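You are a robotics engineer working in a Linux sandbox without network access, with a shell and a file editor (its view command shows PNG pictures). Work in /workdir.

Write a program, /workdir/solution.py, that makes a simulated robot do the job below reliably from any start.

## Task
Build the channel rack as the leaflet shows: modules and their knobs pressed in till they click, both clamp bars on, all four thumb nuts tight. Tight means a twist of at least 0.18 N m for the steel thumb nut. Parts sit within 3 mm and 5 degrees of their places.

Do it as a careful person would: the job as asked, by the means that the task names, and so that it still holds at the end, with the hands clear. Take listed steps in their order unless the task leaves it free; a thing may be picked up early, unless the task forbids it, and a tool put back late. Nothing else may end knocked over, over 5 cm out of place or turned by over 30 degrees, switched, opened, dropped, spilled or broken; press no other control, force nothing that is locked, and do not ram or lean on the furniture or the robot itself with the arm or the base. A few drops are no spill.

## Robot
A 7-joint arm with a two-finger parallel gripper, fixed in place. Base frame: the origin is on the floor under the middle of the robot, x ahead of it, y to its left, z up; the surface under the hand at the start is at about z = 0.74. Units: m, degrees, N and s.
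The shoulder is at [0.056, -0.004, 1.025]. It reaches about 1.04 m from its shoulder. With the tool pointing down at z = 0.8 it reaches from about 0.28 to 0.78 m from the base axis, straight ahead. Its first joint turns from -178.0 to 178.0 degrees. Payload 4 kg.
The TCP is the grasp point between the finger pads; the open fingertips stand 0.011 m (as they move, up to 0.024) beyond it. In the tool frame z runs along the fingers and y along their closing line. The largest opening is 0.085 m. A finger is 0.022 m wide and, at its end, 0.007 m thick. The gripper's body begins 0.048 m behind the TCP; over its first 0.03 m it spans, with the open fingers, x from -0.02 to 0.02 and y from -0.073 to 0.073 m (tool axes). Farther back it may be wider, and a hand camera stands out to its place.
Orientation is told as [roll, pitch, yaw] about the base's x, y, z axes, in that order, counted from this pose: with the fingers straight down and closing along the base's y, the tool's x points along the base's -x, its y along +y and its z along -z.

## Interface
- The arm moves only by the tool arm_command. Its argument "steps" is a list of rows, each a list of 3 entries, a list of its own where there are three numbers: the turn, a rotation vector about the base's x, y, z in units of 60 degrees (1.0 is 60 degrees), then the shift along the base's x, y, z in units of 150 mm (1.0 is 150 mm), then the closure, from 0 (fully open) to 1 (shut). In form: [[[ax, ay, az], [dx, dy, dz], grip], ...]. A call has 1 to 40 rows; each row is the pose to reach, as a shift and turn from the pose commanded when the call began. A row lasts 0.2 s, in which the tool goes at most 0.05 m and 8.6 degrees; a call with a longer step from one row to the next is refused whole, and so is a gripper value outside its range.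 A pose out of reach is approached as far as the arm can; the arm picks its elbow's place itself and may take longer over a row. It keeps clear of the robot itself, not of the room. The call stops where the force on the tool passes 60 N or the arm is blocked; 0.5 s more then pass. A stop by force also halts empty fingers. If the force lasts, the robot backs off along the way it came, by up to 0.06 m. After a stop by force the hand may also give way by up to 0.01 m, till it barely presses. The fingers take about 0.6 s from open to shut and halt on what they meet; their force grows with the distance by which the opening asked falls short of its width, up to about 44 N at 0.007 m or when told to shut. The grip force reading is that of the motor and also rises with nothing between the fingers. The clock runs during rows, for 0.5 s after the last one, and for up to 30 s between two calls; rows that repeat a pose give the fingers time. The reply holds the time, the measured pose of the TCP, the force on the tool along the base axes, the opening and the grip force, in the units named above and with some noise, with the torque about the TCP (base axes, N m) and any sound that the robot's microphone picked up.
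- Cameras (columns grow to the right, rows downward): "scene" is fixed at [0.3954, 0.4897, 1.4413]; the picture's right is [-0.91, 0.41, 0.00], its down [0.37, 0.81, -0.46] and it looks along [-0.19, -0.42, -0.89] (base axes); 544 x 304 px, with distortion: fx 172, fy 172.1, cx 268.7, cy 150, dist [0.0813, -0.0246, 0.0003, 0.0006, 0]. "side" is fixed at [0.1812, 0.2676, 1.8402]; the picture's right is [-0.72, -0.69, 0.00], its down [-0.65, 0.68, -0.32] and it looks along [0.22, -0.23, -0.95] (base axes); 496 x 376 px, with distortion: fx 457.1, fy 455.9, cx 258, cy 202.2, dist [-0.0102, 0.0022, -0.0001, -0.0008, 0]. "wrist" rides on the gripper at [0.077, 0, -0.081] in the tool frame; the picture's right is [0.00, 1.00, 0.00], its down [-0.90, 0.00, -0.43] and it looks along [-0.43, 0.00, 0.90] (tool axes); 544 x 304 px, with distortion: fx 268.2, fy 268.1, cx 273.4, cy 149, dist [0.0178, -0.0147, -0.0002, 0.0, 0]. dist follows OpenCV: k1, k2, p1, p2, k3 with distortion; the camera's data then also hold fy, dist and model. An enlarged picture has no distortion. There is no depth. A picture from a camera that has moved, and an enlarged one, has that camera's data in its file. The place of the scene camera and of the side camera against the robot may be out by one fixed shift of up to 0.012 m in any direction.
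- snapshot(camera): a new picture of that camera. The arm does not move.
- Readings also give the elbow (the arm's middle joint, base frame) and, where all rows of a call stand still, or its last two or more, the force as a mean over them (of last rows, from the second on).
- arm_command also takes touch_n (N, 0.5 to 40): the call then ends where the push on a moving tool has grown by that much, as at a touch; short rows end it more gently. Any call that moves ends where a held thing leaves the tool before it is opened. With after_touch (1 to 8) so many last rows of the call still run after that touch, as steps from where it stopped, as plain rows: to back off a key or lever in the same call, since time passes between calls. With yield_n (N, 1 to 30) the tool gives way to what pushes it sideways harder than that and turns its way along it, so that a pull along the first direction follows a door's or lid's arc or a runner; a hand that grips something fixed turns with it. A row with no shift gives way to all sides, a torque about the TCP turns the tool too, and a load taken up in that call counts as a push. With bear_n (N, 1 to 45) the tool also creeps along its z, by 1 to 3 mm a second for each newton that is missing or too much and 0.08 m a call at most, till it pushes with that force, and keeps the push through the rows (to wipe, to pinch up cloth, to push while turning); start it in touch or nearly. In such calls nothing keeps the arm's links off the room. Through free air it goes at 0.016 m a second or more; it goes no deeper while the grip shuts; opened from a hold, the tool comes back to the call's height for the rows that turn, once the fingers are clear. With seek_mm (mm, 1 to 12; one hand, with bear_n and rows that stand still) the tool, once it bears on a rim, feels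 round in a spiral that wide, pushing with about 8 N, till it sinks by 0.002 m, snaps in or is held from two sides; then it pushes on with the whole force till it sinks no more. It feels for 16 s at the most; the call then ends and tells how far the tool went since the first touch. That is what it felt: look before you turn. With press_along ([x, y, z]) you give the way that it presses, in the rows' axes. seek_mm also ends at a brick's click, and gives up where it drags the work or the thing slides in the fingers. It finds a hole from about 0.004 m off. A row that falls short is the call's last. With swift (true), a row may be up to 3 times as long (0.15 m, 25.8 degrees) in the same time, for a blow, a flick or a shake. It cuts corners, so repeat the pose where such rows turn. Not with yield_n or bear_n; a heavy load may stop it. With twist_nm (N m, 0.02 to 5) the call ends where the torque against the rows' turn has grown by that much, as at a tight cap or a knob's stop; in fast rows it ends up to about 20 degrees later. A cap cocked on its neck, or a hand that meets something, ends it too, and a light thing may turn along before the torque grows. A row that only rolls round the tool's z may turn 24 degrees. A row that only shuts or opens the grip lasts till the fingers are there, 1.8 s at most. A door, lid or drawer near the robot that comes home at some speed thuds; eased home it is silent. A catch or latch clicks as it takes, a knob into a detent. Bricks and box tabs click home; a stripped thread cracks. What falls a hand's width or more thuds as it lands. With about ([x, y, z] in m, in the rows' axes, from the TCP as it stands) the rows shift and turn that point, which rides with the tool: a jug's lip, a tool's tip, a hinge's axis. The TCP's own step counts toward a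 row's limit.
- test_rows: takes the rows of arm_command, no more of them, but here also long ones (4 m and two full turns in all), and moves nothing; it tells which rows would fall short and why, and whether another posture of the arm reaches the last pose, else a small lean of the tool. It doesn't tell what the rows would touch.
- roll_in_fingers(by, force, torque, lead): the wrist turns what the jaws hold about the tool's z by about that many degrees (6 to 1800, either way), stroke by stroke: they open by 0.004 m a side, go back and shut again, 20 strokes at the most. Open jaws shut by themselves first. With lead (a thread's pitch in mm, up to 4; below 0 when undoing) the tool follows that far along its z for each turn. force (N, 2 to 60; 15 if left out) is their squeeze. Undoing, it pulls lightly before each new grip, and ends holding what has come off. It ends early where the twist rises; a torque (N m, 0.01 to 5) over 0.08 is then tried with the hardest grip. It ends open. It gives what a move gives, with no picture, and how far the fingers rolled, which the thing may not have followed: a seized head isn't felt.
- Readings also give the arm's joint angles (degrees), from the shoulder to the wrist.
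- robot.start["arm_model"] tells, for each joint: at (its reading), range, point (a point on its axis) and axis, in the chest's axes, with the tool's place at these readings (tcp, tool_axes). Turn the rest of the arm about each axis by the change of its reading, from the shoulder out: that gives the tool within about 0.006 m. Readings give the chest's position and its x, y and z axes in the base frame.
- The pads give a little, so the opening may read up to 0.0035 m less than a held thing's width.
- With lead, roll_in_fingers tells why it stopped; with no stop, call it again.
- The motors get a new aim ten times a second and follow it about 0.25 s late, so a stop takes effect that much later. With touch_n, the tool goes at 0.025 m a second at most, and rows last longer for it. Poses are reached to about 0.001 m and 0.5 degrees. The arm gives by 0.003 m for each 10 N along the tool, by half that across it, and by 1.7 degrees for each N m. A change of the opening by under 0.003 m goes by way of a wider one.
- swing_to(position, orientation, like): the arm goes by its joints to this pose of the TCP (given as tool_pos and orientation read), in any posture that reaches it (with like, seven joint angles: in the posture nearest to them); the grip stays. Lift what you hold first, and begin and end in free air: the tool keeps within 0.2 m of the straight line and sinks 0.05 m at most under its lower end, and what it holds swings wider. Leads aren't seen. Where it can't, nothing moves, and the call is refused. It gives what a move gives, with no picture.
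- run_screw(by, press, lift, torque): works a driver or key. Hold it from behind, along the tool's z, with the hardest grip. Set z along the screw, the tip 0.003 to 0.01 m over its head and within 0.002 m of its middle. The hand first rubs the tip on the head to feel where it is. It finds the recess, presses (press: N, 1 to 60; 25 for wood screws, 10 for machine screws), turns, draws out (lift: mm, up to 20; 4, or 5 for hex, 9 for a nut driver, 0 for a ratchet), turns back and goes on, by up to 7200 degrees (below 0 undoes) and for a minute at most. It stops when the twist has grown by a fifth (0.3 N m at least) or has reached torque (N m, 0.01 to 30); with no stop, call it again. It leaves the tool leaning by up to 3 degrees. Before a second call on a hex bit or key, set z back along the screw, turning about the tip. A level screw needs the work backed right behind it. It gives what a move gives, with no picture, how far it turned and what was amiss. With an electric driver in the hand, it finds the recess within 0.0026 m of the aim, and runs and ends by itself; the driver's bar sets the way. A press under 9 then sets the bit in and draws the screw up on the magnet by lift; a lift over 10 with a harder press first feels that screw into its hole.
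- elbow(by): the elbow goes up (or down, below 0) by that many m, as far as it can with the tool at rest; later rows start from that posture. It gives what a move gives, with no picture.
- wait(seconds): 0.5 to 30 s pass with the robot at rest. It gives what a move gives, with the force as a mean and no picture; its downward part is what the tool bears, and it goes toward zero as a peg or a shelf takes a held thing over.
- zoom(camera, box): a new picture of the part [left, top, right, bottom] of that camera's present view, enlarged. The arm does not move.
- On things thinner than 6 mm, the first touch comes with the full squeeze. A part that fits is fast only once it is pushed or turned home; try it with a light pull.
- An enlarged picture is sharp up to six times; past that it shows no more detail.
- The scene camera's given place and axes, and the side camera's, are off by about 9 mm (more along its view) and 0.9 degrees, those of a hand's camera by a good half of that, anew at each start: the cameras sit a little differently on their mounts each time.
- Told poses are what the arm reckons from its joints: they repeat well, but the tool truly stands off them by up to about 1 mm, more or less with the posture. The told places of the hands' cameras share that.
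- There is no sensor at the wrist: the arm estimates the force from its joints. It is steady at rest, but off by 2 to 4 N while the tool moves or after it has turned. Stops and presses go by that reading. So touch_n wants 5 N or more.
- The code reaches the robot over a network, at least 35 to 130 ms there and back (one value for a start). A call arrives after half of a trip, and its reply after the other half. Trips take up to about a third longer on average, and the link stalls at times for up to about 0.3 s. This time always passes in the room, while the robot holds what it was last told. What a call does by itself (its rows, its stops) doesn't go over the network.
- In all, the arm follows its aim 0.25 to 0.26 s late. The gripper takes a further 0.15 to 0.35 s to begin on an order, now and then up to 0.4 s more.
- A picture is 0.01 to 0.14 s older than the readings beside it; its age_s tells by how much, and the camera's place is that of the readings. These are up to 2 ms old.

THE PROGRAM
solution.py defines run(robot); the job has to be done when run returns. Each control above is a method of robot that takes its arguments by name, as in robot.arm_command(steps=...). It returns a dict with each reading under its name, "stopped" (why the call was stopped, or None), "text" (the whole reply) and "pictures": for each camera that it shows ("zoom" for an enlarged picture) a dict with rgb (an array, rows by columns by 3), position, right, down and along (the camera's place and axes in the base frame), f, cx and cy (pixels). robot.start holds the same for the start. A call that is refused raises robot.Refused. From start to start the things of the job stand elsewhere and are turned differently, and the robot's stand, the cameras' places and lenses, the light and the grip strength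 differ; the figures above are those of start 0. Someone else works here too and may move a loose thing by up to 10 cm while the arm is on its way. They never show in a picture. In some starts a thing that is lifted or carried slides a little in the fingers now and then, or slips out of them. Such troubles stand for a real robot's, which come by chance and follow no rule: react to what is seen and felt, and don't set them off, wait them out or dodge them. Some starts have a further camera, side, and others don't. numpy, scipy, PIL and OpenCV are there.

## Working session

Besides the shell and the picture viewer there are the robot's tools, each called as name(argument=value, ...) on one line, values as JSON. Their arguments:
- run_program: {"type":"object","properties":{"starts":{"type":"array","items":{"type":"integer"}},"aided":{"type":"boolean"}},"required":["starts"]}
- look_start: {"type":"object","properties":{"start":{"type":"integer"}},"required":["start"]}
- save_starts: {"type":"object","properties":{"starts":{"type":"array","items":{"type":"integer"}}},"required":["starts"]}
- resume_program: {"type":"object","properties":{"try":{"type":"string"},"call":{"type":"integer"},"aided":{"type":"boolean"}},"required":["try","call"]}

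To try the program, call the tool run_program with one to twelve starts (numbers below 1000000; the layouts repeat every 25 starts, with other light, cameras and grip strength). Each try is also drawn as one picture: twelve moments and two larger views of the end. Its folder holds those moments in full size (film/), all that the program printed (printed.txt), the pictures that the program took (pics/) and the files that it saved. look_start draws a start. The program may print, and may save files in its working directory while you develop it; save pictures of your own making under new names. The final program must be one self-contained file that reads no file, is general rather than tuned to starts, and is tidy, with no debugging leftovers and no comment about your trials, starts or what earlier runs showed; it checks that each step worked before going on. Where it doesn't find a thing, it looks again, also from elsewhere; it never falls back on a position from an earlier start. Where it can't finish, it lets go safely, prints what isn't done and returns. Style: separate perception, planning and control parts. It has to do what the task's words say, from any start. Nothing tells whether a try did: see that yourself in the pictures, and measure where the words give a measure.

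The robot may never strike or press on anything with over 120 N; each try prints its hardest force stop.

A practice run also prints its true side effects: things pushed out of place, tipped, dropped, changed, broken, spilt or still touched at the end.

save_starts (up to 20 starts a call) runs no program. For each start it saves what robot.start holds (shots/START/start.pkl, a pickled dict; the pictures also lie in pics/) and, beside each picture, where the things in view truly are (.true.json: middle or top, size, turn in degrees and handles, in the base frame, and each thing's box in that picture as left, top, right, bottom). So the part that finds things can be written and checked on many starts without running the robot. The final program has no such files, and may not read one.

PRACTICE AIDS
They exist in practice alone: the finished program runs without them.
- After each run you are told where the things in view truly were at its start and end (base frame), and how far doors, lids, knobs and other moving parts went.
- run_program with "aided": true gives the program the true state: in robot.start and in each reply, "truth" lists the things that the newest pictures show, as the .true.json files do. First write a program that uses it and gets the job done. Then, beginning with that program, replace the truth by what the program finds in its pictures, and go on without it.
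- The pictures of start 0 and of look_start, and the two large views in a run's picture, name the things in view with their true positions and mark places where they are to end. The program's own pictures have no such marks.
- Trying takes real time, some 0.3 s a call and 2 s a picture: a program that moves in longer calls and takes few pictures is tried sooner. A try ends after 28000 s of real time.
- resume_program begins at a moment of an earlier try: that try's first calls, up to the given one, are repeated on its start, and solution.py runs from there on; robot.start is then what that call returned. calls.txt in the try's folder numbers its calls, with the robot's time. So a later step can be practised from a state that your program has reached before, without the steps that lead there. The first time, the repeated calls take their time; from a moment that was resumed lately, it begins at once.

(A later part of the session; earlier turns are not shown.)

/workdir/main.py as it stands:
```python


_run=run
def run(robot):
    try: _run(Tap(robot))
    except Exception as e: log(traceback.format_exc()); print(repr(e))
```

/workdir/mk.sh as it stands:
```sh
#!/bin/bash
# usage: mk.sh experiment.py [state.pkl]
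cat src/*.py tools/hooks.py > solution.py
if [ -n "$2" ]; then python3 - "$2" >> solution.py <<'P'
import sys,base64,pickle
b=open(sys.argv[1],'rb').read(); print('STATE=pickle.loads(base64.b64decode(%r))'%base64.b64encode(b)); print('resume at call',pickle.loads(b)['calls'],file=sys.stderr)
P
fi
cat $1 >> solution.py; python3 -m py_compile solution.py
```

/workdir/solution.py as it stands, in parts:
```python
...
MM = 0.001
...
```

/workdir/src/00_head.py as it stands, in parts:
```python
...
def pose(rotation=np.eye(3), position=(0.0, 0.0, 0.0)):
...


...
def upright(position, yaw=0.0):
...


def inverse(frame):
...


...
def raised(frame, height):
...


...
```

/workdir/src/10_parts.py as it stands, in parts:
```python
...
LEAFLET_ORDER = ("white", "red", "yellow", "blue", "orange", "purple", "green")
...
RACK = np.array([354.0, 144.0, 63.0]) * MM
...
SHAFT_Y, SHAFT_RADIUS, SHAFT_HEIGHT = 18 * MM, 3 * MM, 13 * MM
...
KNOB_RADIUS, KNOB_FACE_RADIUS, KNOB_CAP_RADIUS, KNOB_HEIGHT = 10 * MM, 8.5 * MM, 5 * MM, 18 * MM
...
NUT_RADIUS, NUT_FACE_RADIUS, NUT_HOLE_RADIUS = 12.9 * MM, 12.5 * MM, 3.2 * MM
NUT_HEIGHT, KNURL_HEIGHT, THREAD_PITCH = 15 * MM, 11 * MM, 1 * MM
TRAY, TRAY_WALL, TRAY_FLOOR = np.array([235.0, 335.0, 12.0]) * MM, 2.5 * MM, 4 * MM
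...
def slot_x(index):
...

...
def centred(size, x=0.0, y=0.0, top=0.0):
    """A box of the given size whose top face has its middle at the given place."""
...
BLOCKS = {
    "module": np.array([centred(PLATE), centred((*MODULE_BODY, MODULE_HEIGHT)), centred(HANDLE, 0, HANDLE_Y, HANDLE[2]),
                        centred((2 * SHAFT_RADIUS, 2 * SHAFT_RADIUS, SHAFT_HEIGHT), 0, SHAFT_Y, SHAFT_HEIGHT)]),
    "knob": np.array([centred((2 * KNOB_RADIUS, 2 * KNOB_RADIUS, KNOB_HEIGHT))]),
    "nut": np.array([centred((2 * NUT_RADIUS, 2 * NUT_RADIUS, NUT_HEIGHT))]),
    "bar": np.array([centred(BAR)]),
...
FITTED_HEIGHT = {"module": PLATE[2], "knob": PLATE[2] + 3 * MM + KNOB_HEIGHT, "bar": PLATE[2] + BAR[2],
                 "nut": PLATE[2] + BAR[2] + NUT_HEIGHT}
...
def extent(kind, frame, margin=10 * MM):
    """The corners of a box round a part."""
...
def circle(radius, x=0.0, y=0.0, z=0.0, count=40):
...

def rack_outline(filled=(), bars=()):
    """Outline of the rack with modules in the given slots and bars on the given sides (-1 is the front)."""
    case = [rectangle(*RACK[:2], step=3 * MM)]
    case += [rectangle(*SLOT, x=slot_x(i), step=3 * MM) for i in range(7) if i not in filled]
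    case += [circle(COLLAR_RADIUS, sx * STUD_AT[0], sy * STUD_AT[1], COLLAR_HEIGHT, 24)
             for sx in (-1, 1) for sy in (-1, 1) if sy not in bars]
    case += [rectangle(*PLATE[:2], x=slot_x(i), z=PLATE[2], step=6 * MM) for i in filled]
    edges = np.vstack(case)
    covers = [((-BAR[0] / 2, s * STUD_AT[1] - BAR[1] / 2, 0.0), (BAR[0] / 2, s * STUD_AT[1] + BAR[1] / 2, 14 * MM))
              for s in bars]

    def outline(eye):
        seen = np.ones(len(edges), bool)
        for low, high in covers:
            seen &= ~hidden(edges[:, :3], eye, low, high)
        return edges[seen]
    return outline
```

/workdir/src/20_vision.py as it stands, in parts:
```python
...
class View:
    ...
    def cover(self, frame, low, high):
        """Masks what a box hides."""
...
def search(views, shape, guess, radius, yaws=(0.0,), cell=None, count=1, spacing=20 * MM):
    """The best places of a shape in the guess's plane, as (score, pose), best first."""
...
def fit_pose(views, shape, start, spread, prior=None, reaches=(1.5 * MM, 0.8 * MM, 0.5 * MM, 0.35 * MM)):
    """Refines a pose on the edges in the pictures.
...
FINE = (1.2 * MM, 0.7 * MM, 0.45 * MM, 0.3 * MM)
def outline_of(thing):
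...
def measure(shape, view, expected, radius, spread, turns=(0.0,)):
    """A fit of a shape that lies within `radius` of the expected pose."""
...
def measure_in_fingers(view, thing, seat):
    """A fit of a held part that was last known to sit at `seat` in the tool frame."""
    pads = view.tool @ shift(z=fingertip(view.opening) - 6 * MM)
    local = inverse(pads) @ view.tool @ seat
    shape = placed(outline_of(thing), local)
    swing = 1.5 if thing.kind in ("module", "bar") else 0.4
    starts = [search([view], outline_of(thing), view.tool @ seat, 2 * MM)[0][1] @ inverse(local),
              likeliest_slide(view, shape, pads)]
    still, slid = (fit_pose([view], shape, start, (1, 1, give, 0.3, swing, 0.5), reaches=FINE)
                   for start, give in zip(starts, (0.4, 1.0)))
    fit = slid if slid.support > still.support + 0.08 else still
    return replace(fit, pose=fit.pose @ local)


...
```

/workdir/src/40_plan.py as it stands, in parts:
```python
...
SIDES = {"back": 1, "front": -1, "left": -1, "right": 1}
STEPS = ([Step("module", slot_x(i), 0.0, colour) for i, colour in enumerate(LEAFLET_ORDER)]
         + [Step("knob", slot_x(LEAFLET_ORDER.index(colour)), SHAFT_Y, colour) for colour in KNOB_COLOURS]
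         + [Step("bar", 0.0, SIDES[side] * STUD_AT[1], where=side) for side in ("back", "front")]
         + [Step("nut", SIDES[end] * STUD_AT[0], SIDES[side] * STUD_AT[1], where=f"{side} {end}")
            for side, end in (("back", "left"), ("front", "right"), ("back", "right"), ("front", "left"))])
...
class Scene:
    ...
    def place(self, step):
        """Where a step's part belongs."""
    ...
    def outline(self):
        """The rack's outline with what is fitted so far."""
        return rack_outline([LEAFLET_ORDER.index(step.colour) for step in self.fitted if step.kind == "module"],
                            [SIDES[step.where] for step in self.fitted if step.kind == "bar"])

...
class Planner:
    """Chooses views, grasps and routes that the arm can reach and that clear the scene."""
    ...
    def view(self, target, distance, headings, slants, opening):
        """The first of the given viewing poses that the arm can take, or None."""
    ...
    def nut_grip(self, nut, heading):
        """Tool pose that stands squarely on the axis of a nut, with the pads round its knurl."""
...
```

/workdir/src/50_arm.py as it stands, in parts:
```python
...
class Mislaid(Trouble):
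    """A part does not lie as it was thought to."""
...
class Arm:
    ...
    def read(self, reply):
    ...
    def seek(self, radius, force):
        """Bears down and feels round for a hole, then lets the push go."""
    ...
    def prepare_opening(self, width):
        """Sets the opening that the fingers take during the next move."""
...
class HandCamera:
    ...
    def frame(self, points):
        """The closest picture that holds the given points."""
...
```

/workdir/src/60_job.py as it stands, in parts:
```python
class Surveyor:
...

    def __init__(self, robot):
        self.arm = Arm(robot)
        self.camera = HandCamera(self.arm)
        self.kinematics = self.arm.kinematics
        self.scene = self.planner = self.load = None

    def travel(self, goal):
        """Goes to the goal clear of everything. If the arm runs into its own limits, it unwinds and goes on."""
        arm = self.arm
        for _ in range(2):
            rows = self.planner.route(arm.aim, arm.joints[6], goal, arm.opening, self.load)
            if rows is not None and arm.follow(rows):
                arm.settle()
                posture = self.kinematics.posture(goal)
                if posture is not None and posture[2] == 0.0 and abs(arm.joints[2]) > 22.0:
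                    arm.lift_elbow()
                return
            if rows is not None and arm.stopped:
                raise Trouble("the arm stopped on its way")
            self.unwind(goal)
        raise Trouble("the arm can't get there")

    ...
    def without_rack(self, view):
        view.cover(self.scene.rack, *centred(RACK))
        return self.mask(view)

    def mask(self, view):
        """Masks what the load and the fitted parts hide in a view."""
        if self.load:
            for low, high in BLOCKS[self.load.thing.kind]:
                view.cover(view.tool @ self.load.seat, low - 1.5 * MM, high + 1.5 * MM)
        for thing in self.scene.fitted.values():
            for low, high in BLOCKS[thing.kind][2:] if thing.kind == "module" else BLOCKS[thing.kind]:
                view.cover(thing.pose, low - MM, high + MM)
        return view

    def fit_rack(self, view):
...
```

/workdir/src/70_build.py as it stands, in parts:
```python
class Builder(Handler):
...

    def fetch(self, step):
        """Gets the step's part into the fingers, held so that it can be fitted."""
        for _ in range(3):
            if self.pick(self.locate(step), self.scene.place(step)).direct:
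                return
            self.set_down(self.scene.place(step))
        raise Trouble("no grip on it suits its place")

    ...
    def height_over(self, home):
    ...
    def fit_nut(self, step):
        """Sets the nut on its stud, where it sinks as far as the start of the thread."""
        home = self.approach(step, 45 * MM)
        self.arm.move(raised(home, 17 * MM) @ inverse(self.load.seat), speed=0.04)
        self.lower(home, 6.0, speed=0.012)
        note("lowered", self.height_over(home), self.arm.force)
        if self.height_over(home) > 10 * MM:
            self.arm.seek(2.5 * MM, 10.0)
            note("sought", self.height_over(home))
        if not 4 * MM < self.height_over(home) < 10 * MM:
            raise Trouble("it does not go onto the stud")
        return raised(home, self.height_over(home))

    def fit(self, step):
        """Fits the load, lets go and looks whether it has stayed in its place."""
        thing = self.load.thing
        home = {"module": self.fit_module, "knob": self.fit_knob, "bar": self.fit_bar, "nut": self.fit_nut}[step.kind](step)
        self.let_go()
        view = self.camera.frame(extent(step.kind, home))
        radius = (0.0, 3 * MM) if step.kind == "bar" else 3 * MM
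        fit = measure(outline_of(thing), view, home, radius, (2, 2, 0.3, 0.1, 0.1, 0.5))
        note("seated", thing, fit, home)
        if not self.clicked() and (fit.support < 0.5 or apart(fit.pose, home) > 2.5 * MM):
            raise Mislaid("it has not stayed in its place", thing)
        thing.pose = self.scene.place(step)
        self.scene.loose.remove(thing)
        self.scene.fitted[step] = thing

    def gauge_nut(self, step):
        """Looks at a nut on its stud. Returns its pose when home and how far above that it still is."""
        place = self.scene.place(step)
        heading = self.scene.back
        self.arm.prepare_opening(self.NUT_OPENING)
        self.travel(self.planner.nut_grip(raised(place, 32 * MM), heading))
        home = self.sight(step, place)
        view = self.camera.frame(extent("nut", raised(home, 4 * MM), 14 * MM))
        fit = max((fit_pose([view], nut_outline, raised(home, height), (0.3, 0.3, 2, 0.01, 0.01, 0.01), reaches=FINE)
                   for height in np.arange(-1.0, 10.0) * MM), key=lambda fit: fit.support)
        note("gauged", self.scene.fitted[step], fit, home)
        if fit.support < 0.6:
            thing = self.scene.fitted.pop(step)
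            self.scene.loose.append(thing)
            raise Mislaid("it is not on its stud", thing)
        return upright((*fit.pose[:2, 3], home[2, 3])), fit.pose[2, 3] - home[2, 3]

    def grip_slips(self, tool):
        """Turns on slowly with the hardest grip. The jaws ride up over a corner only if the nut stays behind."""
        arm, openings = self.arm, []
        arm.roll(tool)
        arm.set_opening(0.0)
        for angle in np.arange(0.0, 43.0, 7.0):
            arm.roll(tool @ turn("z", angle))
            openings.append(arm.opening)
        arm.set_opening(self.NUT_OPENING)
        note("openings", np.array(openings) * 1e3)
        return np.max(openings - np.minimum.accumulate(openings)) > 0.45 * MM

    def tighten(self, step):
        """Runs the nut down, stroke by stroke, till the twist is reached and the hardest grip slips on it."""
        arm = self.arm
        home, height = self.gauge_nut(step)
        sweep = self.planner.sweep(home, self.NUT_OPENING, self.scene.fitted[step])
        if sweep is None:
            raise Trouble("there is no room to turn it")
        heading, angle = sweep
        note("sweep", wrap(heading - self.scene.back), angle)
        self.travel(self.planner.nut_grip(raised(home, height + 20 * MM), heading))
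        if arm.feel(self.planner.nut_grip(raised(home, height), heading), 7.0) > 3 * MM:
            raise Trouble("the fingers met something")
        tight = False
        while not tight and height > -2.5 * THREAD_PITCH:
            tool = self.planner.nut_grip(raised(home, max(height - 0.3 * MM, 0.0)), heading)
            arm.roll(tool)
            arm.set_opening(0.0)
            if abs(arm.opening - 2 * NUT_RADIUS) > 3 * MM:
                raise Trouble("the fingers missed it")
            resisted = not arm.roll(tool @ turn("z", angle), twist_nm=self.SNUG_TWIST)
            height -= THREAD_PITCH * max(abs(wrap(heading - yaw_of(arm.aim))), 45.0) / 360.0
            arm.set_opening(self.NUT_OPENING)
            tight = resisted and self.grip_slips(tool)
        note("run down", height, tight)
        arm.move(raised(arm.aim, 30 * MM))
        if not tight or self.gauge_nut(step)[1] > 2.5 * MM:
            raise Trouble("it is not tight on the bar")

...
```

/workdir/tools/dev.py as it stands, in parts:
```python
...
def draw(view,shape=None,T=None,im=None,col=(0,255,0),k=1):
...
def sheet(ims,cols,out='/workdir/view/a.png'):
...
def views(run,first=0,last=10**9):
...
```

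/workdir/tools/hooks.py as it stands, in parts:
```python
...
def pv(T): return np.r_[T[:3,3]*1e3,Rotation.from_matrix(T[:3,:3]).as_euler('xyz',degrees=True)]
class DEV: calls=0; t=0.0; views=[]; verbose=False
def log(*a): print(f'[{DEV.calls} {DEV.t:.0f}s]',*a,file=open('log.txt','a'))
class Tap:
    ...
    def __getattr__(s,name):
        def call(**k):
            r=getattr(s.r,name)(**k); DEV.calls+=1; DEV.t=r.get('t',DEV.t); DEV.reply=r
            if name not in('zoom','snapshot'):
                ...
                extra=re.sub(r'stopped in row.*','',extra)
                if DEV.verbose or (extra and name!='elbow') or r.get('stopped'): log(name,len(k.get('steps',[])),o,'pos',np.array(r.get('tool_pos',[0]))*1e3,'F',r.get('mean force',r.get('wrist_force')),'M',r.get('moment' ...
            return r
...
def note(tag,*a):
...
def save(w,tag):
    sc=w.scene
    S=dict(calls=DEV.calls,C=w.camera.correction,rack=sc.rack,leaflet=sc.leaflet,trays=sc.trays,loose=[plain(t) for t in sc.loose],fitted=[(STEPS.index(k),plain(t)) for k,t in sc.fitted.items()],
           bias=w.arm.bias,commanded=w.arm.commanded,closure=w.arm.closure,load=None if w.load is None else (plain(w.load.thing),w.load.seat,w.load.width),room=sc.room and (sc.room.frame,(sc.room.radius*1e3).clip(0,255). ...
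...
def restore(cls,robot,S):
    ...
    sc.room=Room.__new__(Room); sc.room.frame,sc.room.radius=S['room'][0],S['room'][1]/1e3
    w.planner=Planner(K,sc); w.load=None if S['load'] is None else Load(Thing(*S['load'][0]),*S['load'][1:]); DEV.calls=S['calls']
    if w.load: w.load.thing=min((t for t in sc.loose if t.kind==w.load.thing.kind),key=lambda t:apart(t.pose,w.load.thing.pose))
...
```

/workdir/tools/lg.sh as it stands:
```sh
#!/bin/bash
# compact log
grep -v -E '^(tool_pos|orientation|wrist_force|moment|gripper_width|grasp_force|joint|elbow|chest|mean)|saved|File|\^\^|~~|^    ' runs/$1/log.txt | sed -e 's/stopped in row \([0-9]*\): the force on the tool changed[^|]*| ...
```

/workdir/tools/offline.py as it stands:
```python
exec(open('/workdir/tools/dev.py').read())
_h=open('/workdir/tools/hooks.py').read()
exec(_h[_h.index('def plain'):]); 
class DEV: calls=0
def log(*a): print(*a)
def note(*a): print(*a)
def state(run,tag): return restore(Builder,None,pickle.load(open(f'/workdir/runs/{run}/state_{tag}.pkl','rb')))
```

resume_program(try="020_start18", call=275)

```text
start 18: the program ran to its end; ended at 1549 s after 605 calls; force stops 0; side effects: none; picture: runs/029_start18/film.png
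truly, at the start (base frame, m): rack case middle [0.591, -0.008, 0.785], turned -88.0 degrees; clamp bar middle [0.424, 0.001, 0.761], turned -89.0 degrees; clamp bar middle [0.474, 0.002, 0.761], turned -89.0 degrees; white power module middle [0.758, -0.435, 0.777], turned 3.0 degrees; red preamp module middle [0.478, 0.257, 0.781], turned -90.0 degrees; yellow gate module middle [0.64, 0.273, 0.781], turned -2.0 degrees; blue equaliser module middle [0.478, 0.403, 0.781], turned -90.0 degrees; orange compressor module middle [0.614, 0.526, 0.777], turned 60.0 degrees; purple delay module middle [0.64, 0.403, 0.781], turned -90.0 degrees; green output module middle [0.478, 0.33, 0.781], turned -90.0 degrees; red knob middle [0.481, -0.476, 0.749], turned 27.0 degrees; yellow knob middle [0.368, -0.114, 0.749], turned 60.0 degrees; blue knob middle [0.752, -0.335, 0.749], turned 162.0 degrees; orange knob middle [0.617, -0.36, 0.753], turned 29.0 degrees; purple knob middle [0.564, -0.236, 0.753], turned -56.0 degrees; green knob middle [0.485, -0.226, 0.753], turned 42.0 degrees
truly, at the end (base frame, m): rack case middle [0.591, -0.008, 0.785], turned -88.0 degrees; clamp bar middle [0.53, -0.009, 0.812], turned -88.0 degrees; clamp bar middle [0.651, -0.005, 0.812], turned -88.0 degrees; white power module middle [0.587, 0.118, 0.792], turned -88.0 degrees; red preamp module middle [0.588, 0.076, 0.792], turned -88.0 degrees; yellow gate module middle [0.589, 0.034, 0.792], turned -88.0 degrees; blue equaliser module middle [0.591, -0.008, 0.792], turned -88.0 degrees; orange compressor module middle [0.592, -0.05, 0.792], turned -88.0 degrees; purple delay module middle [0.593, -0.092, 0.792], turned -88.0 degrees; green output module middle [0.594, -0.134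, 0.792], turned -88.0 degrees; red knob middle [0.606, 0.077, 0.818], turned 87.0 degrees; yellow knob middle [0.607, 0.035, 0.818], turned 81.0 degrees; blue knob middle [0.609, -0.007, 0.818], turned -170.0 degrees; orange knob middle [0.61, -0.049, 0.818], turned 64.0 degrees; purple knob middle [0.611, -0.091, 0.818], turned 30.0 degrees; green knob middle [0.612, -0.133, 0.818], turned 116.0 degrees
front left nut: it is not tight on the bar
front left nut: it is not tight on the bar
front left nut: it is not tight on the bar
front left nut: it is not tight on the bar
front left nut: it is not tight on the bar
front left nut: it is not tight on the bar
front left nut: it is not tight on the bar
front left nut: it is not tight on the bar
Impasse('8 attempts failed')
```

```bash
cd /workdir; tools/lg.sh 029_start18 170 | grep -v -E "touch_n" | cut -c1-150
```

```text
[278 512s] bar look bar d [-0.12 0.55 0.09 -0. -0.01 0.02] sup 0.86 seen 1.00
[278 512s] bar rack None d [-0.26 0.63 0.83 -0.08 0.12 0.03] sup 0.87 seen 0.57
[281 518s] close look bar d [ 0. 0.33 0.09 0. -0. 0.04] sup 0.83 seen 0.67
[284 523s] gripped bar [ 0.21 0.31 16.53 -180. -0.1 179.81] 16.1 6.000000000000026
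[287 528s] in hand bar d [ 1.62 -0.09 -0.09 -0. -0.91 -0.01] sup 0.98 seen 0.16
[288 528s] rack None d [-0.05 -0.16 0.21 0.02 -0.04 -0.07] sup 0.78 seen 0.20
[291 534s] in hand bar d [ 0.84 0.13 0.06 0. 0.45 -0.04] sup 0.72 seen 0.17
[291 534s] lowered -0.4 [ 0.5 -1.1 1. ]
[294 538s] seated bar d [-0.44 0.15 0.01 0. 0.01 -0.09] sup 0.96 seen 0.68
[296 542s] bar look bar d [ 0.07 0.04 -0.14 -0. -0.02 0.13] sup 0.88 seen 0.95
[296 542s] bar rack None d [-0.23 0.55 0.44 -0.03 0.08 0.14] sup 0.78 seen 0.71
[298 548s] close look bar d [-0. 0.12 0.11 -0. 0. 0.05] sup 0.89 seen 0.63
[301 553s] gripped bar [ 20.86 -0.29 15.9 180. 0. 0.06] 16.1 0.0
[304 557s] in hand bar d [ 0.84 -0.74 -0.16 -0. 0.34 0.14] sup 0.93 seen 0.17
[305 557s] rack None d [-0.2 0. 0.31 -0. 0.01 -0.09] sup 0.72 seen 0.17
[308 562s] in hand bar d [-1.59 0.09 -0.61 0. 1.58 -0.12] sup 0.90 seen 0.16
[308 562s] lowered 11.5 [-1. -0.7 -2.9]
[309 570s] cmd 2 {'bear_n': 10.0, 'seek_mm': 5.0, 'press_along': [0.0, 0.0, -1.0]} pos [529.1 12.3 831.3] F [-2.38, -0.69, 3.15] M [-0.15, 0.04, -0.28
[311 571s] in hand bar d [-1.66 0.02 0.09 0. -0.19 -0.06] sup 0.90 seen 0.16
[311 571s] sought 0.1
[314 574s] seated bar d [-1.74 -1.07 0.09 0. 0.02 0.02] sup 0.88 seen 0.63
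[316 581s] close look nut d [ 0.09 -0.05 -0.01 0. -0. 0. ] sup 0.87 seen 1.00
[319 586s] gripped nut [ -0.89 -0.16 14.22 170.3 -0.14 89.17] 25.5 10.000000000000012
[322 592s] in hand nut d [ 0.51 -0.13 0.01 -0.01 -0.01 0. ] sup 0.98 seen 0.68
[323 592s] rack None d [-0.01 -0.52 0.49 0. -0.04 -0.05] sup 0.79 seen 0.17
[325 596s] lowered 7.2 [ 0.8 -2. 1.5]
[328 600s] seated nut d [-0.02 0.09 0.01 0. 0. -0.02] sup 0.83 seen 1.00
[330 601s] rack None d [-0.06 -0.52 0.48 0.01 -0.04 -0.01] sup 0.92 seen 0.26
[331 601s] gauged nut d [ 0.17 -0.03 6.73 0. 0. -0. ] sup 0.97 seen 1.00
[331 601s] sweep 97.16696546643993 168.0
[389 740s] cmd 9 {'twist_nm': 0.26} pos [645.7 156. 844.3] F [0.6, -1.0, 1.1] M [-0.09, 0.11, -0.08] w 0.0252 | stopped in row 3: the torque grew by t
[400 754s] openings [25.5 25.5 25.2 24.7 25.2 25.5 25.2]
[400 754s] run down 0.5 True
[404 760s] rack None d [-0.16 -0.6 0.5 0.01 -0.04 0.09] sup 0.92 seen 0.22
[405 760s] gauged nut d [ 0.28 -0.03 0.42 0. -0. 0. ] sup 0.83 seen 1.00
[407 764s] close look nut d [-0.07 -0.15 -0.01 -0. 0. 0. ] sup 0.98 seen 1.00
[410 769s] gripped nut [ -0.09 0.6 13.28 179.9 0.01 93.77] 25.5 0.0
[413 774s] in hand nut d [-0.08 -0.19 -0. 0. 0.01 0. ] sup 1.00 seen 0.67
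[414 774s] rack None d [-0.35 0. -0.15 0.01 0.08 0.01] sup 0.84 seen 0.28
[416 778s] lowered 7.9 [-0.9 -2.5 -1.1]
[419 781s] seated nut d [ 0.6 -0.32 0.01 0. 0. -0.02] sup 1.00 seen 1.00
[421 783s] rack None d [-0.7 -0. -0.05 0. 0.06 0.05] sup 0.83 seen 0.27
[422 783s] gauged nut d [ 0.71 -0.24 8.19 0. -0. 0. ] sup 0.98 seen 1.00
[422 783s] sweep 62.50636663029235 168.0
[468 891s] cmd 9 {'twist_nm': 0.26} pos [ 535.5 -172. 846.4] F [-1.8, -0.6, -0.7] M [-0.06, 0.09, 0.25] w 0.0252 | stopped in row 9: the torque grew b
[479 904s] openings [25.2 25.2 25.2 25.2 25.2 25.2 25.2]
[486 922s] cmd 9 {'twist_nm': 0.26} pos [ 535.4 -170.7 845.5] F [-0.2, 0.7, -0.1] M [-0.22, 0.1, -0.04] w 0.0247 | stopped in row 8: the torque grew b
[497 935s] openings [25.2 24.7 24.7 25.2 25.5 25.2 24.7]
[497 935s] run down 2.2 True
[501 940s] rack None d [-0.58 -0. 0.02 0.01 0.1 0.08] sup 0.82 seen 0.26
[502 940s] gauged nut d [ 0.63 -0.21 2.07 0. -0. 0. ] sup 0.99 seen 1.00
[504 943s] close look nut d [ 0.98 4.87 -0.01 0. -0. 0. ] sup 0.92 seen 1.00
[507 948s] gripped nut [ -0. -0.36 13.11 -179.92 0.06 50.6 ] 25.5 0.0
[510 954s] in hand nut d [ 0.48 -0.49 0. 0.01 -0.01 -0. ] sup 0.90 seen 0.66
[511 954s] rack None d [-0.59 -0.65 0.35 0. -0.03 0.2 ] sup 0.85 seen 0.28
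[513 958s] lowered 6.7 [1. 0.2 0.2]
[516 961s] seated nut d [ 0.45 -1.08 0.04 -0. 0. -0. ] sup 0.98 seen 1.00
[518 963s] rack None d [-0.4 -0.71 0.7 0.02 -0.04 0.12] sup 0.86 seen 0.32
[519 963s] gauged nut d [ 0.5 -0.04 6.37 0. -0. 0. ] sup 0.96 seen 1.00
[519 963s] sweep 66.57552121858095 168.0
[545 1020s] cmd 9 {'twist_nm': 0.26} pos [ 655.4 -166.9 847.6] F [0.4, 0.6, -1.9] M [-0.01, 0.19, 0.15] w 0.0247 | stopped in row 9: the torque grew b
[556 1035s] openings [24.7 24.7 24.7 24.7 24.7 24.7 24.7]
[583 1093s] cmd 9 {'twist_nm': 0.26} pos [ 655.6 -167.5 844.9] F [-0.4, -0.2, -0.1] M [0.03, -0.03, -0.24] w 0.0247 | stopped in row 9: the torque gre
[594 1107s] openings [25.2 25.5 25.2 24.7 25.2 25.5 25.5]
[594 1107s] run down 0.4 True
[598 1113s] rack None d [-0.08 -0.61 0.61 0.02 -0.04 0.07] sup 0.90 seen 0.27
[599 1113s] gauged nut d [ 0.31 0.15 0.78 0. -0. 0. ] sup 0.99 seen 1.00
[601 1118s] close look nut d [-0.11 0.15 0.01 -0. 0. 0. ] sup 0.99 seen 1.00
[604 1123s] gripped nut [ 0.72 0.23 12.73 -179.95 0.09 31.71] 25.5 0.0
[608 1135s] in hand nut d [ 0.09 0.05 -0.03 0.01 -0.04 -0. ] sup 0.80 seen 0.68
[609 1135s] rack None d [ 0.6 -0. -0.24 0.02 -0.12 -0.08] sup 0.95 seen 0.27
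[611 1138s] lowered 7.9 [-0.9 -0.5 -0.5]
[614 1142s] seated nut d [-0.94 -0.09 0. -0. -0. 0.03] sup 0.97 seen 1.00
[616 1143s] rack None d [ 0.5 -0. -0.27 0.02 -0.13 -0.1 ] sup 0.94 seen 0.27
[617 1143s] gauged nut d [-0.22 -0.32 8.57 0. -0. 0. ] sup 0.99 seen 1.00
[617 1143s] sweep 100.34147740015067 168.0
[675 1274s] cmd 9 {'twist_nm': 0.26} pos [526. 153.1 844.3] F [-0.5, 0.2, -1.6] M [0.02, 0.16, -0.21] w 0.0247 | stopped in row 3: the torque grew by 
[686 1285s] openings [25.5 25.5 25.2 24.7 25.2 25.5 25.2]
[686 1285s] run down 2.4 True
[690 1291s] rack None d [ 0.56 -0. -0.17 0.02 -0.1 -0.03] sup 0.90 seen 0.27
[691 1291s] gauged nut d [-0.37 -0.23 2.97 0. 0. -0. ] sup 0.93 seen 1.00
[691 1291s] TROUBLE front left nut it is not tight on the bar
[695 1296s] rack None d [ 0.37 -0. -0.14 0.02 -0.1 -0.06] sup 0.93 seen 0.27
[696 1296s] gauged nut d [-0.31 -0.25 3.01 0. 0. 0. ] sup 0.93 seen 1.00
[696 1296s] sweep 100.36163927544675 168.0
[702 1309s] cmd 9 {'twist_nm': 0.26} pos [525.7 152.8 845.7] F [0.4, 0.3, 0.7] M [0.02, 0.15, -0.15] w 0.0247 | stopped in row 3: the torque grew by t
[713 1322s] openings [25.5 25.5 25.2 24.7 25.2 25.5 25.2]
[713 1322s] run down 2.9 True
[716 1327s] rack None d [ 0.74 -0. -0.23 0.02 -0.13 -0.11] sup 0.84 seen 0.27
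[717 1327s] gauged nut d [-0.26 -0.23 3.08 0. 0. -0. ] sup 0.91 seen 1.00
[717 1327s] TROUBLE front left nut it is not tight on the bar
[721 1332s] rack None d [ 0.71 -0. -0.22 0.02 -0.12 -0.07] sup 0.88 seen 0.27
[722 1332s] gauged nut d [-0.34 -0.22 2.77 0. 0. -0. ] sup 0.93 seen 1.00
[722 1332s] sweep 100.3260706447229 168.0
[727 1343s] cmd 9 {'twist_nm': 0.26} pos [525.9 151.5 845.8] F [-1.0, -1.3, -0.2] M [0.26, -0.05, -0.12] w 0.0255 | stopped in row 2: the torque grew 
[738 1354s] openings [25.5 25.5 25.2 24.7 25.2 25.5 25.2]
[738 1354s] run down 2.6 True
[741 1359s] rack None d [ 0.74 -0. -0.13 0.02 -0.13 -0.08] sup 0.88 seen 0.27
[742 1359s] gauged nut d [-0.26 -0.24 2.83 0. 0. -0. ] sup 0.96 seen 1.00
[742 1359s] TROUBLE front left nut it is not tight on the bar
[746 1364s] rack None d [ 0.49 -0. -0.27 0.02 -0.15 -0.09] sup 0.93 seen 0.27
[747 1364s] gauged nut d [-0.26 -0.24 3.06 0. 0. -0. ] sup 0.92 seen 1.00
[747 1364s] sweep 100.3442616168681 168.0
[752 1375s] cmd 9 {'twist_nm': 0.26} pos [526. 153.4 846.1] F [0.2, 0.4, -0.7] M [0.03, 0.1, -0.07] w 0.0252 | stopped in row 3: the torque grew by th
[763 1387s] openings [25.5 25.5 25.2 24.7 25.2 25.5 25.2]
[763 1387s] run down 2.9 True
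[766 1392s] rack None d [ 0.67 -0. -0.25 0.02 -0.11 -0.09] sup 0.88 seen 0.27
[767 1392s] gauged nut d [-0.27 -0.07 3.4 0. 0. -0. ] sup 0.97 seen 1.00
[767 1392s] TROUBLE front left nut it is not tight on the bar
[771 1397s] rack None d [ 0.63 -0. -0.15 0.02 -0.11 -0.05] sup 0.88 seen 0.27
[772 1397s] gauged nut d [-0.28 -0.22 2.87 0. 0. -0. ] sup 0.97 seen 1.00
[772 1397s] sweep 100.32796381173671 168.0
[777 1407s] cmd 9 {'twist_nm': 0.26} pos [525.8 151.8 845.3] F [-0.7, -0.8, 1.2] M [0.07, -0.14, -0.2] w 0.0255 | stopped in row 2: the torque grew by
[788 1419s] openings [25.2 25.5 25.2 24.7 25.2 25.5 25.2]
[788 1419s] run down 2.7 True
[791 1424s] rack None d [ 0.67 -0. -0.26 0.02 -0.15 -0.1 ] sup 0.88 seen 0.27
[792 1424s] gauged nut d [-0.28 -0.25 2.96 0. 0. -0. ] sup 0.94 seen 1.00
[792 1424s] TROUBLE front left nut it is not tight on the bar
[796 1429s] rack None d [ 0.75 -0. -0.16 0.02 -0.13 -0.1 ] sup 0.89 seen 0.26
[797 1429s] gauged nut d [-0.27 -0.24 2.95 0. 0. -0. ] sup 0.94 seen 1.00
[797 1429s] sweep 100.31568787878939 168.0
[806 1450s] cmd 9 {'twist_nm': 0.26} pos [525.4 152.8 844.6] F [-1.6, 0.7, -0.5] M [-0.12, 0.04, -0.03] w 0.0252 | stopped in row 3: the torque grew b
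[817 1462s] openings [25.2 25.5 25.2 24.7 25.2 25.5 25.5]
[817 1462s] run down 2.4 True
[821 1467s] rack None d [ 0.45 -0. -0.17 0.02 -0.11 -0.06] sup 0.89 seen 0.27
[822 1467s] gauged nut d [-0.33 -0.26 2.81 0. 0. -0. ] sup 0.97 seen 1.00
[822 1467s] TROUBLE front left nut it is not tight on the bar
[826 1473s] rack None d [ 0.49 -0. -0.14 0.02 -0.11 -0.06] sup 0.84 seen 0.27
[827 1473s] gauged nut d [-0.33 -0.26 3.1 0. 0. -0. ] sup 0.93 seen 1.00
[827 1473s] sweep 100.35047157933309 168.0
[837 1496s] cmd 9 {'twist_nm': 0.26} pos [525.8 152.3 845.8] F [-1.0, -1.5, -1.1] M [-0.04, -0.05, -0.09] w 0.0255 | stopped in row 3: the torque grew
[848 1508s] openings [25.2 25.5 25.2 24.7 25.2 25.5 25.5]
[848 1508s] run down 2.5 True
[852 1514s] rack None d [ 0.48 -0. -0.3 0.02 -0.14 -0.07] sup 0.90 seen 0.27
[853 1514s] gauged nut d [-0.3 -0.28 3.13 0. 0. -0. ] sup 0.91 seen 1.00
[853 1514s] TROUBLE front left nut it is not tight on the bar
[857 1519s] rack None d [ 0.55 -0. -0.22 0.02 -0.12 -0.07] sup 0.91 seen 0.27
[858 1519s] gauged nut d [-0.36 -0.26 2.99 0. -0. -0. ] sup 0.93 seen 1.00
[858 1519s] sweep 100.34791130218315 168.0
[864 1531s] cmd 9 {'twist_nm': 0.26} pos [525.9 152. 846.1] F [-1.2, 0.4, -0.5] M [0.12, 0.02, -0.18] w 0.0252 | stopped in row 2: the torque grew by 
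[875 1544s] openings [25.2 25.5 25.5 24.7 25.2 25.5 25.5]
[875 1544s] run down 2.9 True
[879 1549s] rack None d [ 0.67 -0. -0.22 0.02 -0.11 -0.06] sup 0.88 seen 0.27
[880 1549s] gauged nut d [-0.36 -0.27 3.07 0. -0. -0. ] sup 0.96 seen 1.00
[880 1549s] TROUBLE front left nut it is not tight on the bar
[880 1549s] Traceback (most recent call last):
<run_path>.Impasse: 8 attempts failed
```

```bash
cd /workdir; python3 - <<'E'
p='src/10_parts.py'; s=open(p).read()
s=s.replace('''def rack_outline(filled=(), bars=()):
    """Outline of the rack with modules in the given slots and bars on the given sides (-1 is the front)."""''','''def rack_outline(filled=(), knobs=(), bars=()):
    """Outline of the rack with modules and knobs in the given slots and bars on the given sides (-1 is the front)."""''')
s=s.replace('''    edges = np.vstack(case)
''','''    case += [circle(radius, slot_x(i), SHAFT_Y, FITTED_HEIGHT["knob"], 16)
             for i in knobs for radius in (KNOB_CAP_RADIUS, KNOB_FACE_RADIUS)]
    edges = np.vstack(case)
''')
s=s.replace('''              for s in bars]

    def outline''','''              for s in bars]
    covers += [centred((17 * MM, 17 * MM, KNOB_HEIGHT), slot_x(i), SHAFT_Y, FITTED_HEIGHT["knob"] - MM) for i in knobs]

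    def outline''')
open(p,'w').write(s)
p='src/40_plan.py'; s=open(p).read()
s=s.replace('''        return rack_outline([LEAFLET_ORDER.index(step.colour) for step in self.fitted if step.kind == "module"],
                            [SIDES[step.where] for step in self.fitted if step.kind == "bar"])''','''        modules, knobs = ([LEAFLET_ORDER.index(step.colour) for step in self.fitted if step.kind == kind]
                          for kind in ("module", "knob"))
        return rack_outline(modules, knobs, [SIDES[step.where] for step in self.fitted if step.kind == "bar"])''')
open(p,'w').write(s)
p='src/60_job.py'; s=open(p).read()
s=s.replace('''        """Masks what the load and the fitted parts hide in a view."""''','''        """Masks the load, and those fitted parts that are not in the rack's outline."""''')
s=s.replace('''            for low, high in BLOCKS[thing.kind][2:] if thing.kind == "module" else BLOCKS[thing.kind]:''','''            for low, high in {"module": BLOCKS["module"][2:], "knob": ()}.get(thing.kind, BLOCKS[thing.kind]):''')
s=s.replace('''        view.cover(self.scene.rack, *centred(RACK))
        return self.mask(view)''','''        view.cover(self.scene.rack, *centred(RACK))
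        for thing in self.scene.fitted.values():
            for low, high in BLOCKS[thing.kind]:
                view.cover(thing.pose, low - MM, high + MM)
        return view''')
open(p,'w').write(s)
p='src/20_vision.py'; s=open(p).read()
s=s.replace('''    starts = [search([view], outline_of(thing), view.tool @ seat, 2 * MM)[0][1] @ inverse(local),''','''    radius = (0.0, 2 * MM) if thing.kind == "bar" else 2 * MM
    starts = [search([view], outline_of(thing), view.tool @ seat, radius)[0][1] @ inverse(local),''')
open(p,'w').write(s)
E
python3 - <<'E'
exec(open('/workdir/tools/offline.py').read())
run='029_start18'
w=state(run,'frontbar'); sc=w.scene
V={v.call:v for v in views(run)}
for c,k in ((330,15),(404,15),(421,16),(501,16),(518,17),(598,17),(616,18),(690,18),(695,18),(716,18)):
    st=STEPS[k]; f=w.fit_rack(V[c]); seen=f.pose@inverse(sc.rack)@sc.place(st); home=upright(seen[:3,3])
    fit = max((fit_pose([V[c+1]], nut_outline, raised(home, height), (0.3, 0.3, 2, 0.01, 0.01, 0.01), reaches=FINE) for height in np.arange(-1.0, 10.0) * MM), key=lambda fit: fit.support)
    print(c,st,pv(inverse(sc.rack)@f.pose),round(f.support,2),pv(inverse(home)@fit.pose)[:3])
ims=[draw(w.mask(V[c]),sc.outline(),w.fit_rack(V[c]).pose,k=1.5) for c in (330,421,518,690)]
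sheet(ims,2)
E
```

```text
330 back left nut [-0.04 -0.31  0.37  0.01  0.04  0.1 ] 0.83 [-0.1  -0.23  6.32]
404 back left nut [-0.14 -0.21  0.41  0.02  0.06  0.22] 0.84 [ 0.05 -0.32  0.45]
421 front right nut [-0.64 -0.14 -0.13 -0.02  0.18 -0.1 ] 0.88 [-0.1  -0.76  7.87]
501 front right nut [-0.53 -0.07 -0.06 -0.03  0.24 -0.13] 0.89 [ 0.07 -0.72  1.94]
518 back right nut [-0.38 -0.53  0.29  0.01 -0.1  -0.01] 0.78 [ 0.05 -0.4   6.47]
598 back right nut [-0.07 -0.49  0.32  0.01 -0.06 -0.03] 0.85 [ 0.01 -0.22  0.48]
616 front left nut [ 0.5  -0.23 -0.33  0.01 -0.18  0.02] 0.92 [-0.2   0.32  8.12]
690 front left nut [ 0.55 -0.41 -0.25  0.01 -0.14  0.04] 0.85 [-0.22  0.41  2.33]
695 front left nut [ 0.35 -0.39 -0.24  0.01 -0.13  0.05] 0.87 [-0.19  0.4   2.29]
716 front left nut [ 0.73 -0.55 -0.32  0.   -0.18  0.01] 0.87 [-0.18  0.38  2.13]
```

View /workdir/view/a.png

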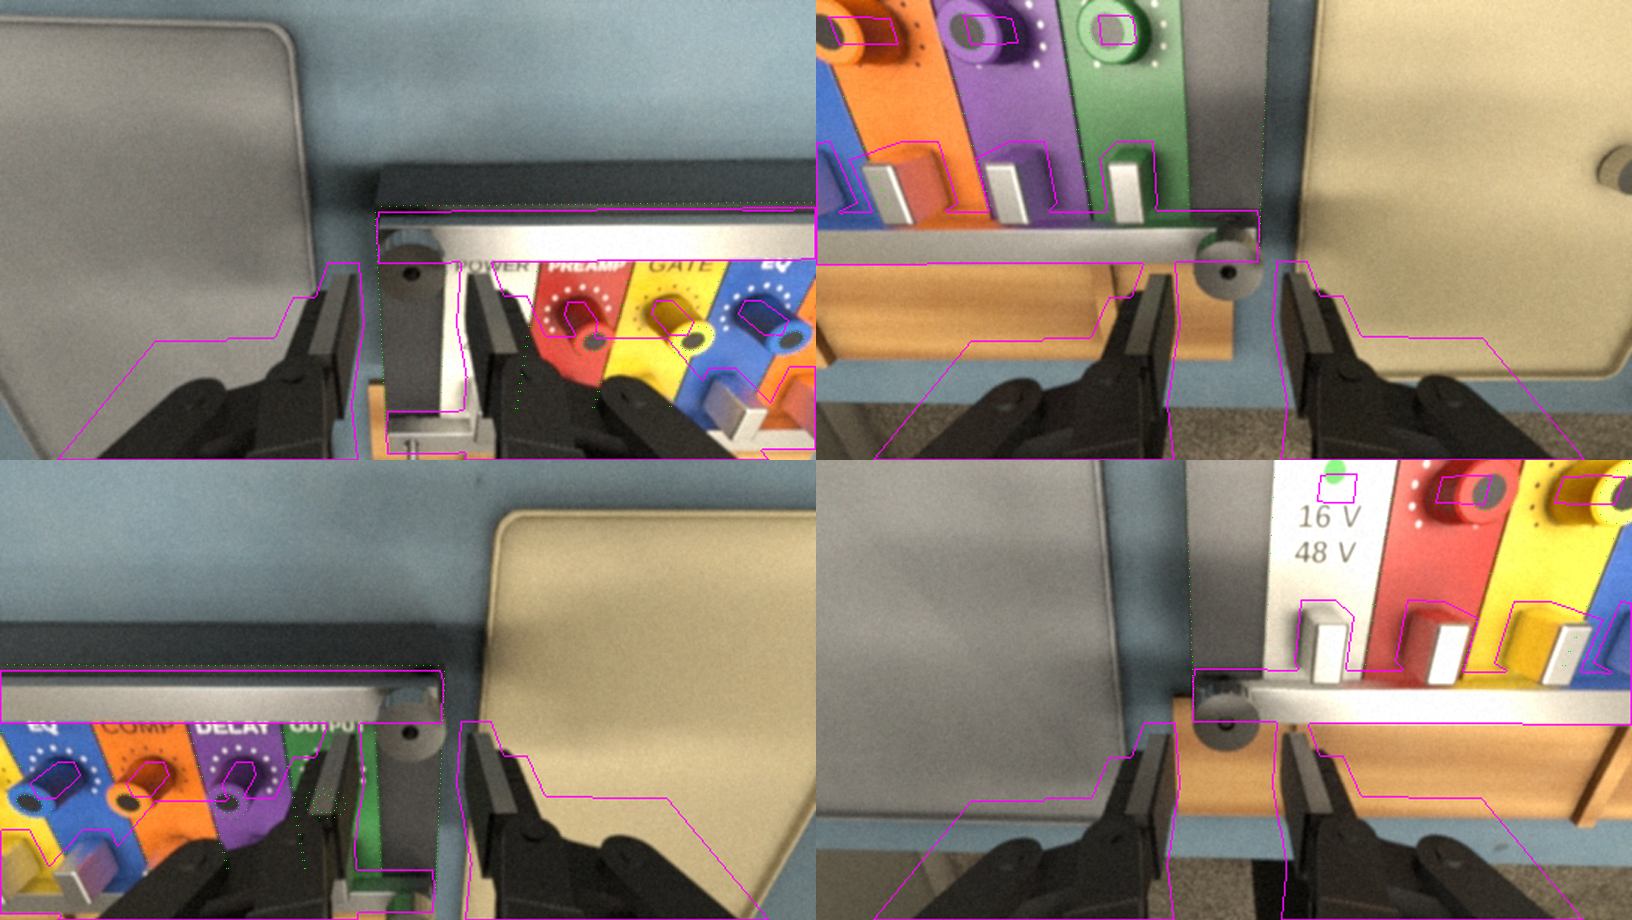

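```bash
cd /workdir; python3 - <<'E'
p='src/10_parts.py'; s=open(p).read()
s=s.replace("NUT_HEIGHT, KNURL_HEIGHT, THREAD_PITCH = 15 * MM, 11 * MM, 1 * MM","NUT_HEIGHT, KNURL_HEIGHT, THREAD_PITCH, THREAD_TRAVEL = 15 * MM, 11 * MM, 1 * MM, 6 * MM")
open(p,'w').write(s)
p='src/60_job.py'; s=open(p).read()
s=s.replace('{"module": BLOCKS["module"][2:], "knob": ()}','{"module": BLOCKS["module"][2:3], "knob": ()}')
open(p,'w').write(s)
p='src/70_build.py'; s=open(p).read()
s=s.replace('''    def fetch(self, step):''','''    def __init__(self, robot):
        super().__init__(robot)
        self.nut_homes = {}

    def fetch(self, step):''')
s=s.replace('''        thing.pose = self.scene.place(step)
        self.scene.loose.remove(thing)''','''        thing.pose = home if step.kind == "nut" else self.scene.place(step)
        self.scene.loose.remove(thing)''')
a=s.index('    def gauge_nut'); b=s.index('    def grip_slips')
s=s[:a]+'''    def gauge_nut(self, step):
        """How far a nut has still to go down its stud. The first look, before it is turned, fixes its axis."""
        nut = self.scene.fitted[step]
        self.arm.prepare_opening(self.NUT_OPENING)
        self.travel(self.planner.nut_grip(raised(nut.pose, 25 * MM), self.scene.back))
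        view = self.camera.frame(extent("nut", nut.pose, 14 * MM))
        if step in self.nut_homes:
            fit = max((fit_pose([view], nut_outline, raised(self.nut_homes[step], height), (0.2, 0.2, 2, 0.01, 0.01, 0.01),
                                reaches=FINE) for height in np.arange(-1.0, 8.0) * MM), key=lambda fit: fit.support)
        else:
            fit = measure(nut_outline, view, nut.pose, 3 * MM, (3, 3, 0.01, 0.01, 0.01, 0.01))
        note("gauged", nut, fit, nut.pose)
        if fit.support < 0.6:
            self.nut_homes.pop(step, None)
            self.scene.loose.append(self.scene.fitted.pop(step))
            raise Mislaid("it is not on its stud", nut)
        return fit.pose[2, 3] - self.nut_homes.setdefault(step, raised(fit.pose, -THREAD_TRAVEL))[2, 3]

'''+s[b:]
s=s.replace('''        arm = self.arm
        home, height = self.gauge_nut(step)
''','''        arm, height = self.arm, self.gauge_nut(step)
        home = self.nut_homes[step]
''')
s=s.replace("self.gauge_nut(step)[1] > 2.5 * MM","self.gauge_nut(step) > 2 * MM")
s=s.replace("if not 4 * MM < self.height_over(home) < 10 * MM:","if not 3.5 * MM < self.height_over(home) < 10.5 * MM:").replace("if self.height_over(home) > 10 * MM:\n            self.arm.seek(2.5","if self.height_over(home) > 10.5 * MM:\n            self.arm.seek(2.5")
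open(p,'w').write(s)
p='tools/hooks.py'; s=open(p).read()
s=s.replace("S=dict(calls=DEV.calls,","S=dict(homes={STEPS.index(k):v for k,v in w.nut_homes.items()},calls=DEV.calls,")
s=s.replace("    w.planner=Planner(K,sc);","    w.nut_homes={STEPS[k]:v for k,v in S.get('homes',{}).items()}\n    w.planner=Planner(K,sc);")
s=s.replace("if DEV.verbose or (extra and name!='elbow') or r.get('stopped'):","if DEV.verbose or (extra and name!='elbow' and 'snap' not in extra) or (r.get('stopped') and not re.search('as much as was asked|by the amount asked',r['stopped'])):")
open(p,'w').write(s)
E
cat > tools/sum.sh <<'E'
#!/bin/bash
# troubles of a batch: sum.sh NNN [pattern]
for d in runs/$1_start*; do echo "== $d $(tail -1 $d/log.txt | cut -c1-40)"; grep -E "${2:-TROUBLE|LOST|UNWIND|Error|sought|harder|thud|survey [0-9]|out of reach}" $d/log.txt | sed -e 's/  */ /g' | cut -c1-${3:-170}; done
E
chmod +x tools/sum.sh; ./mk.sh main.py
```

```text
(no output)
```

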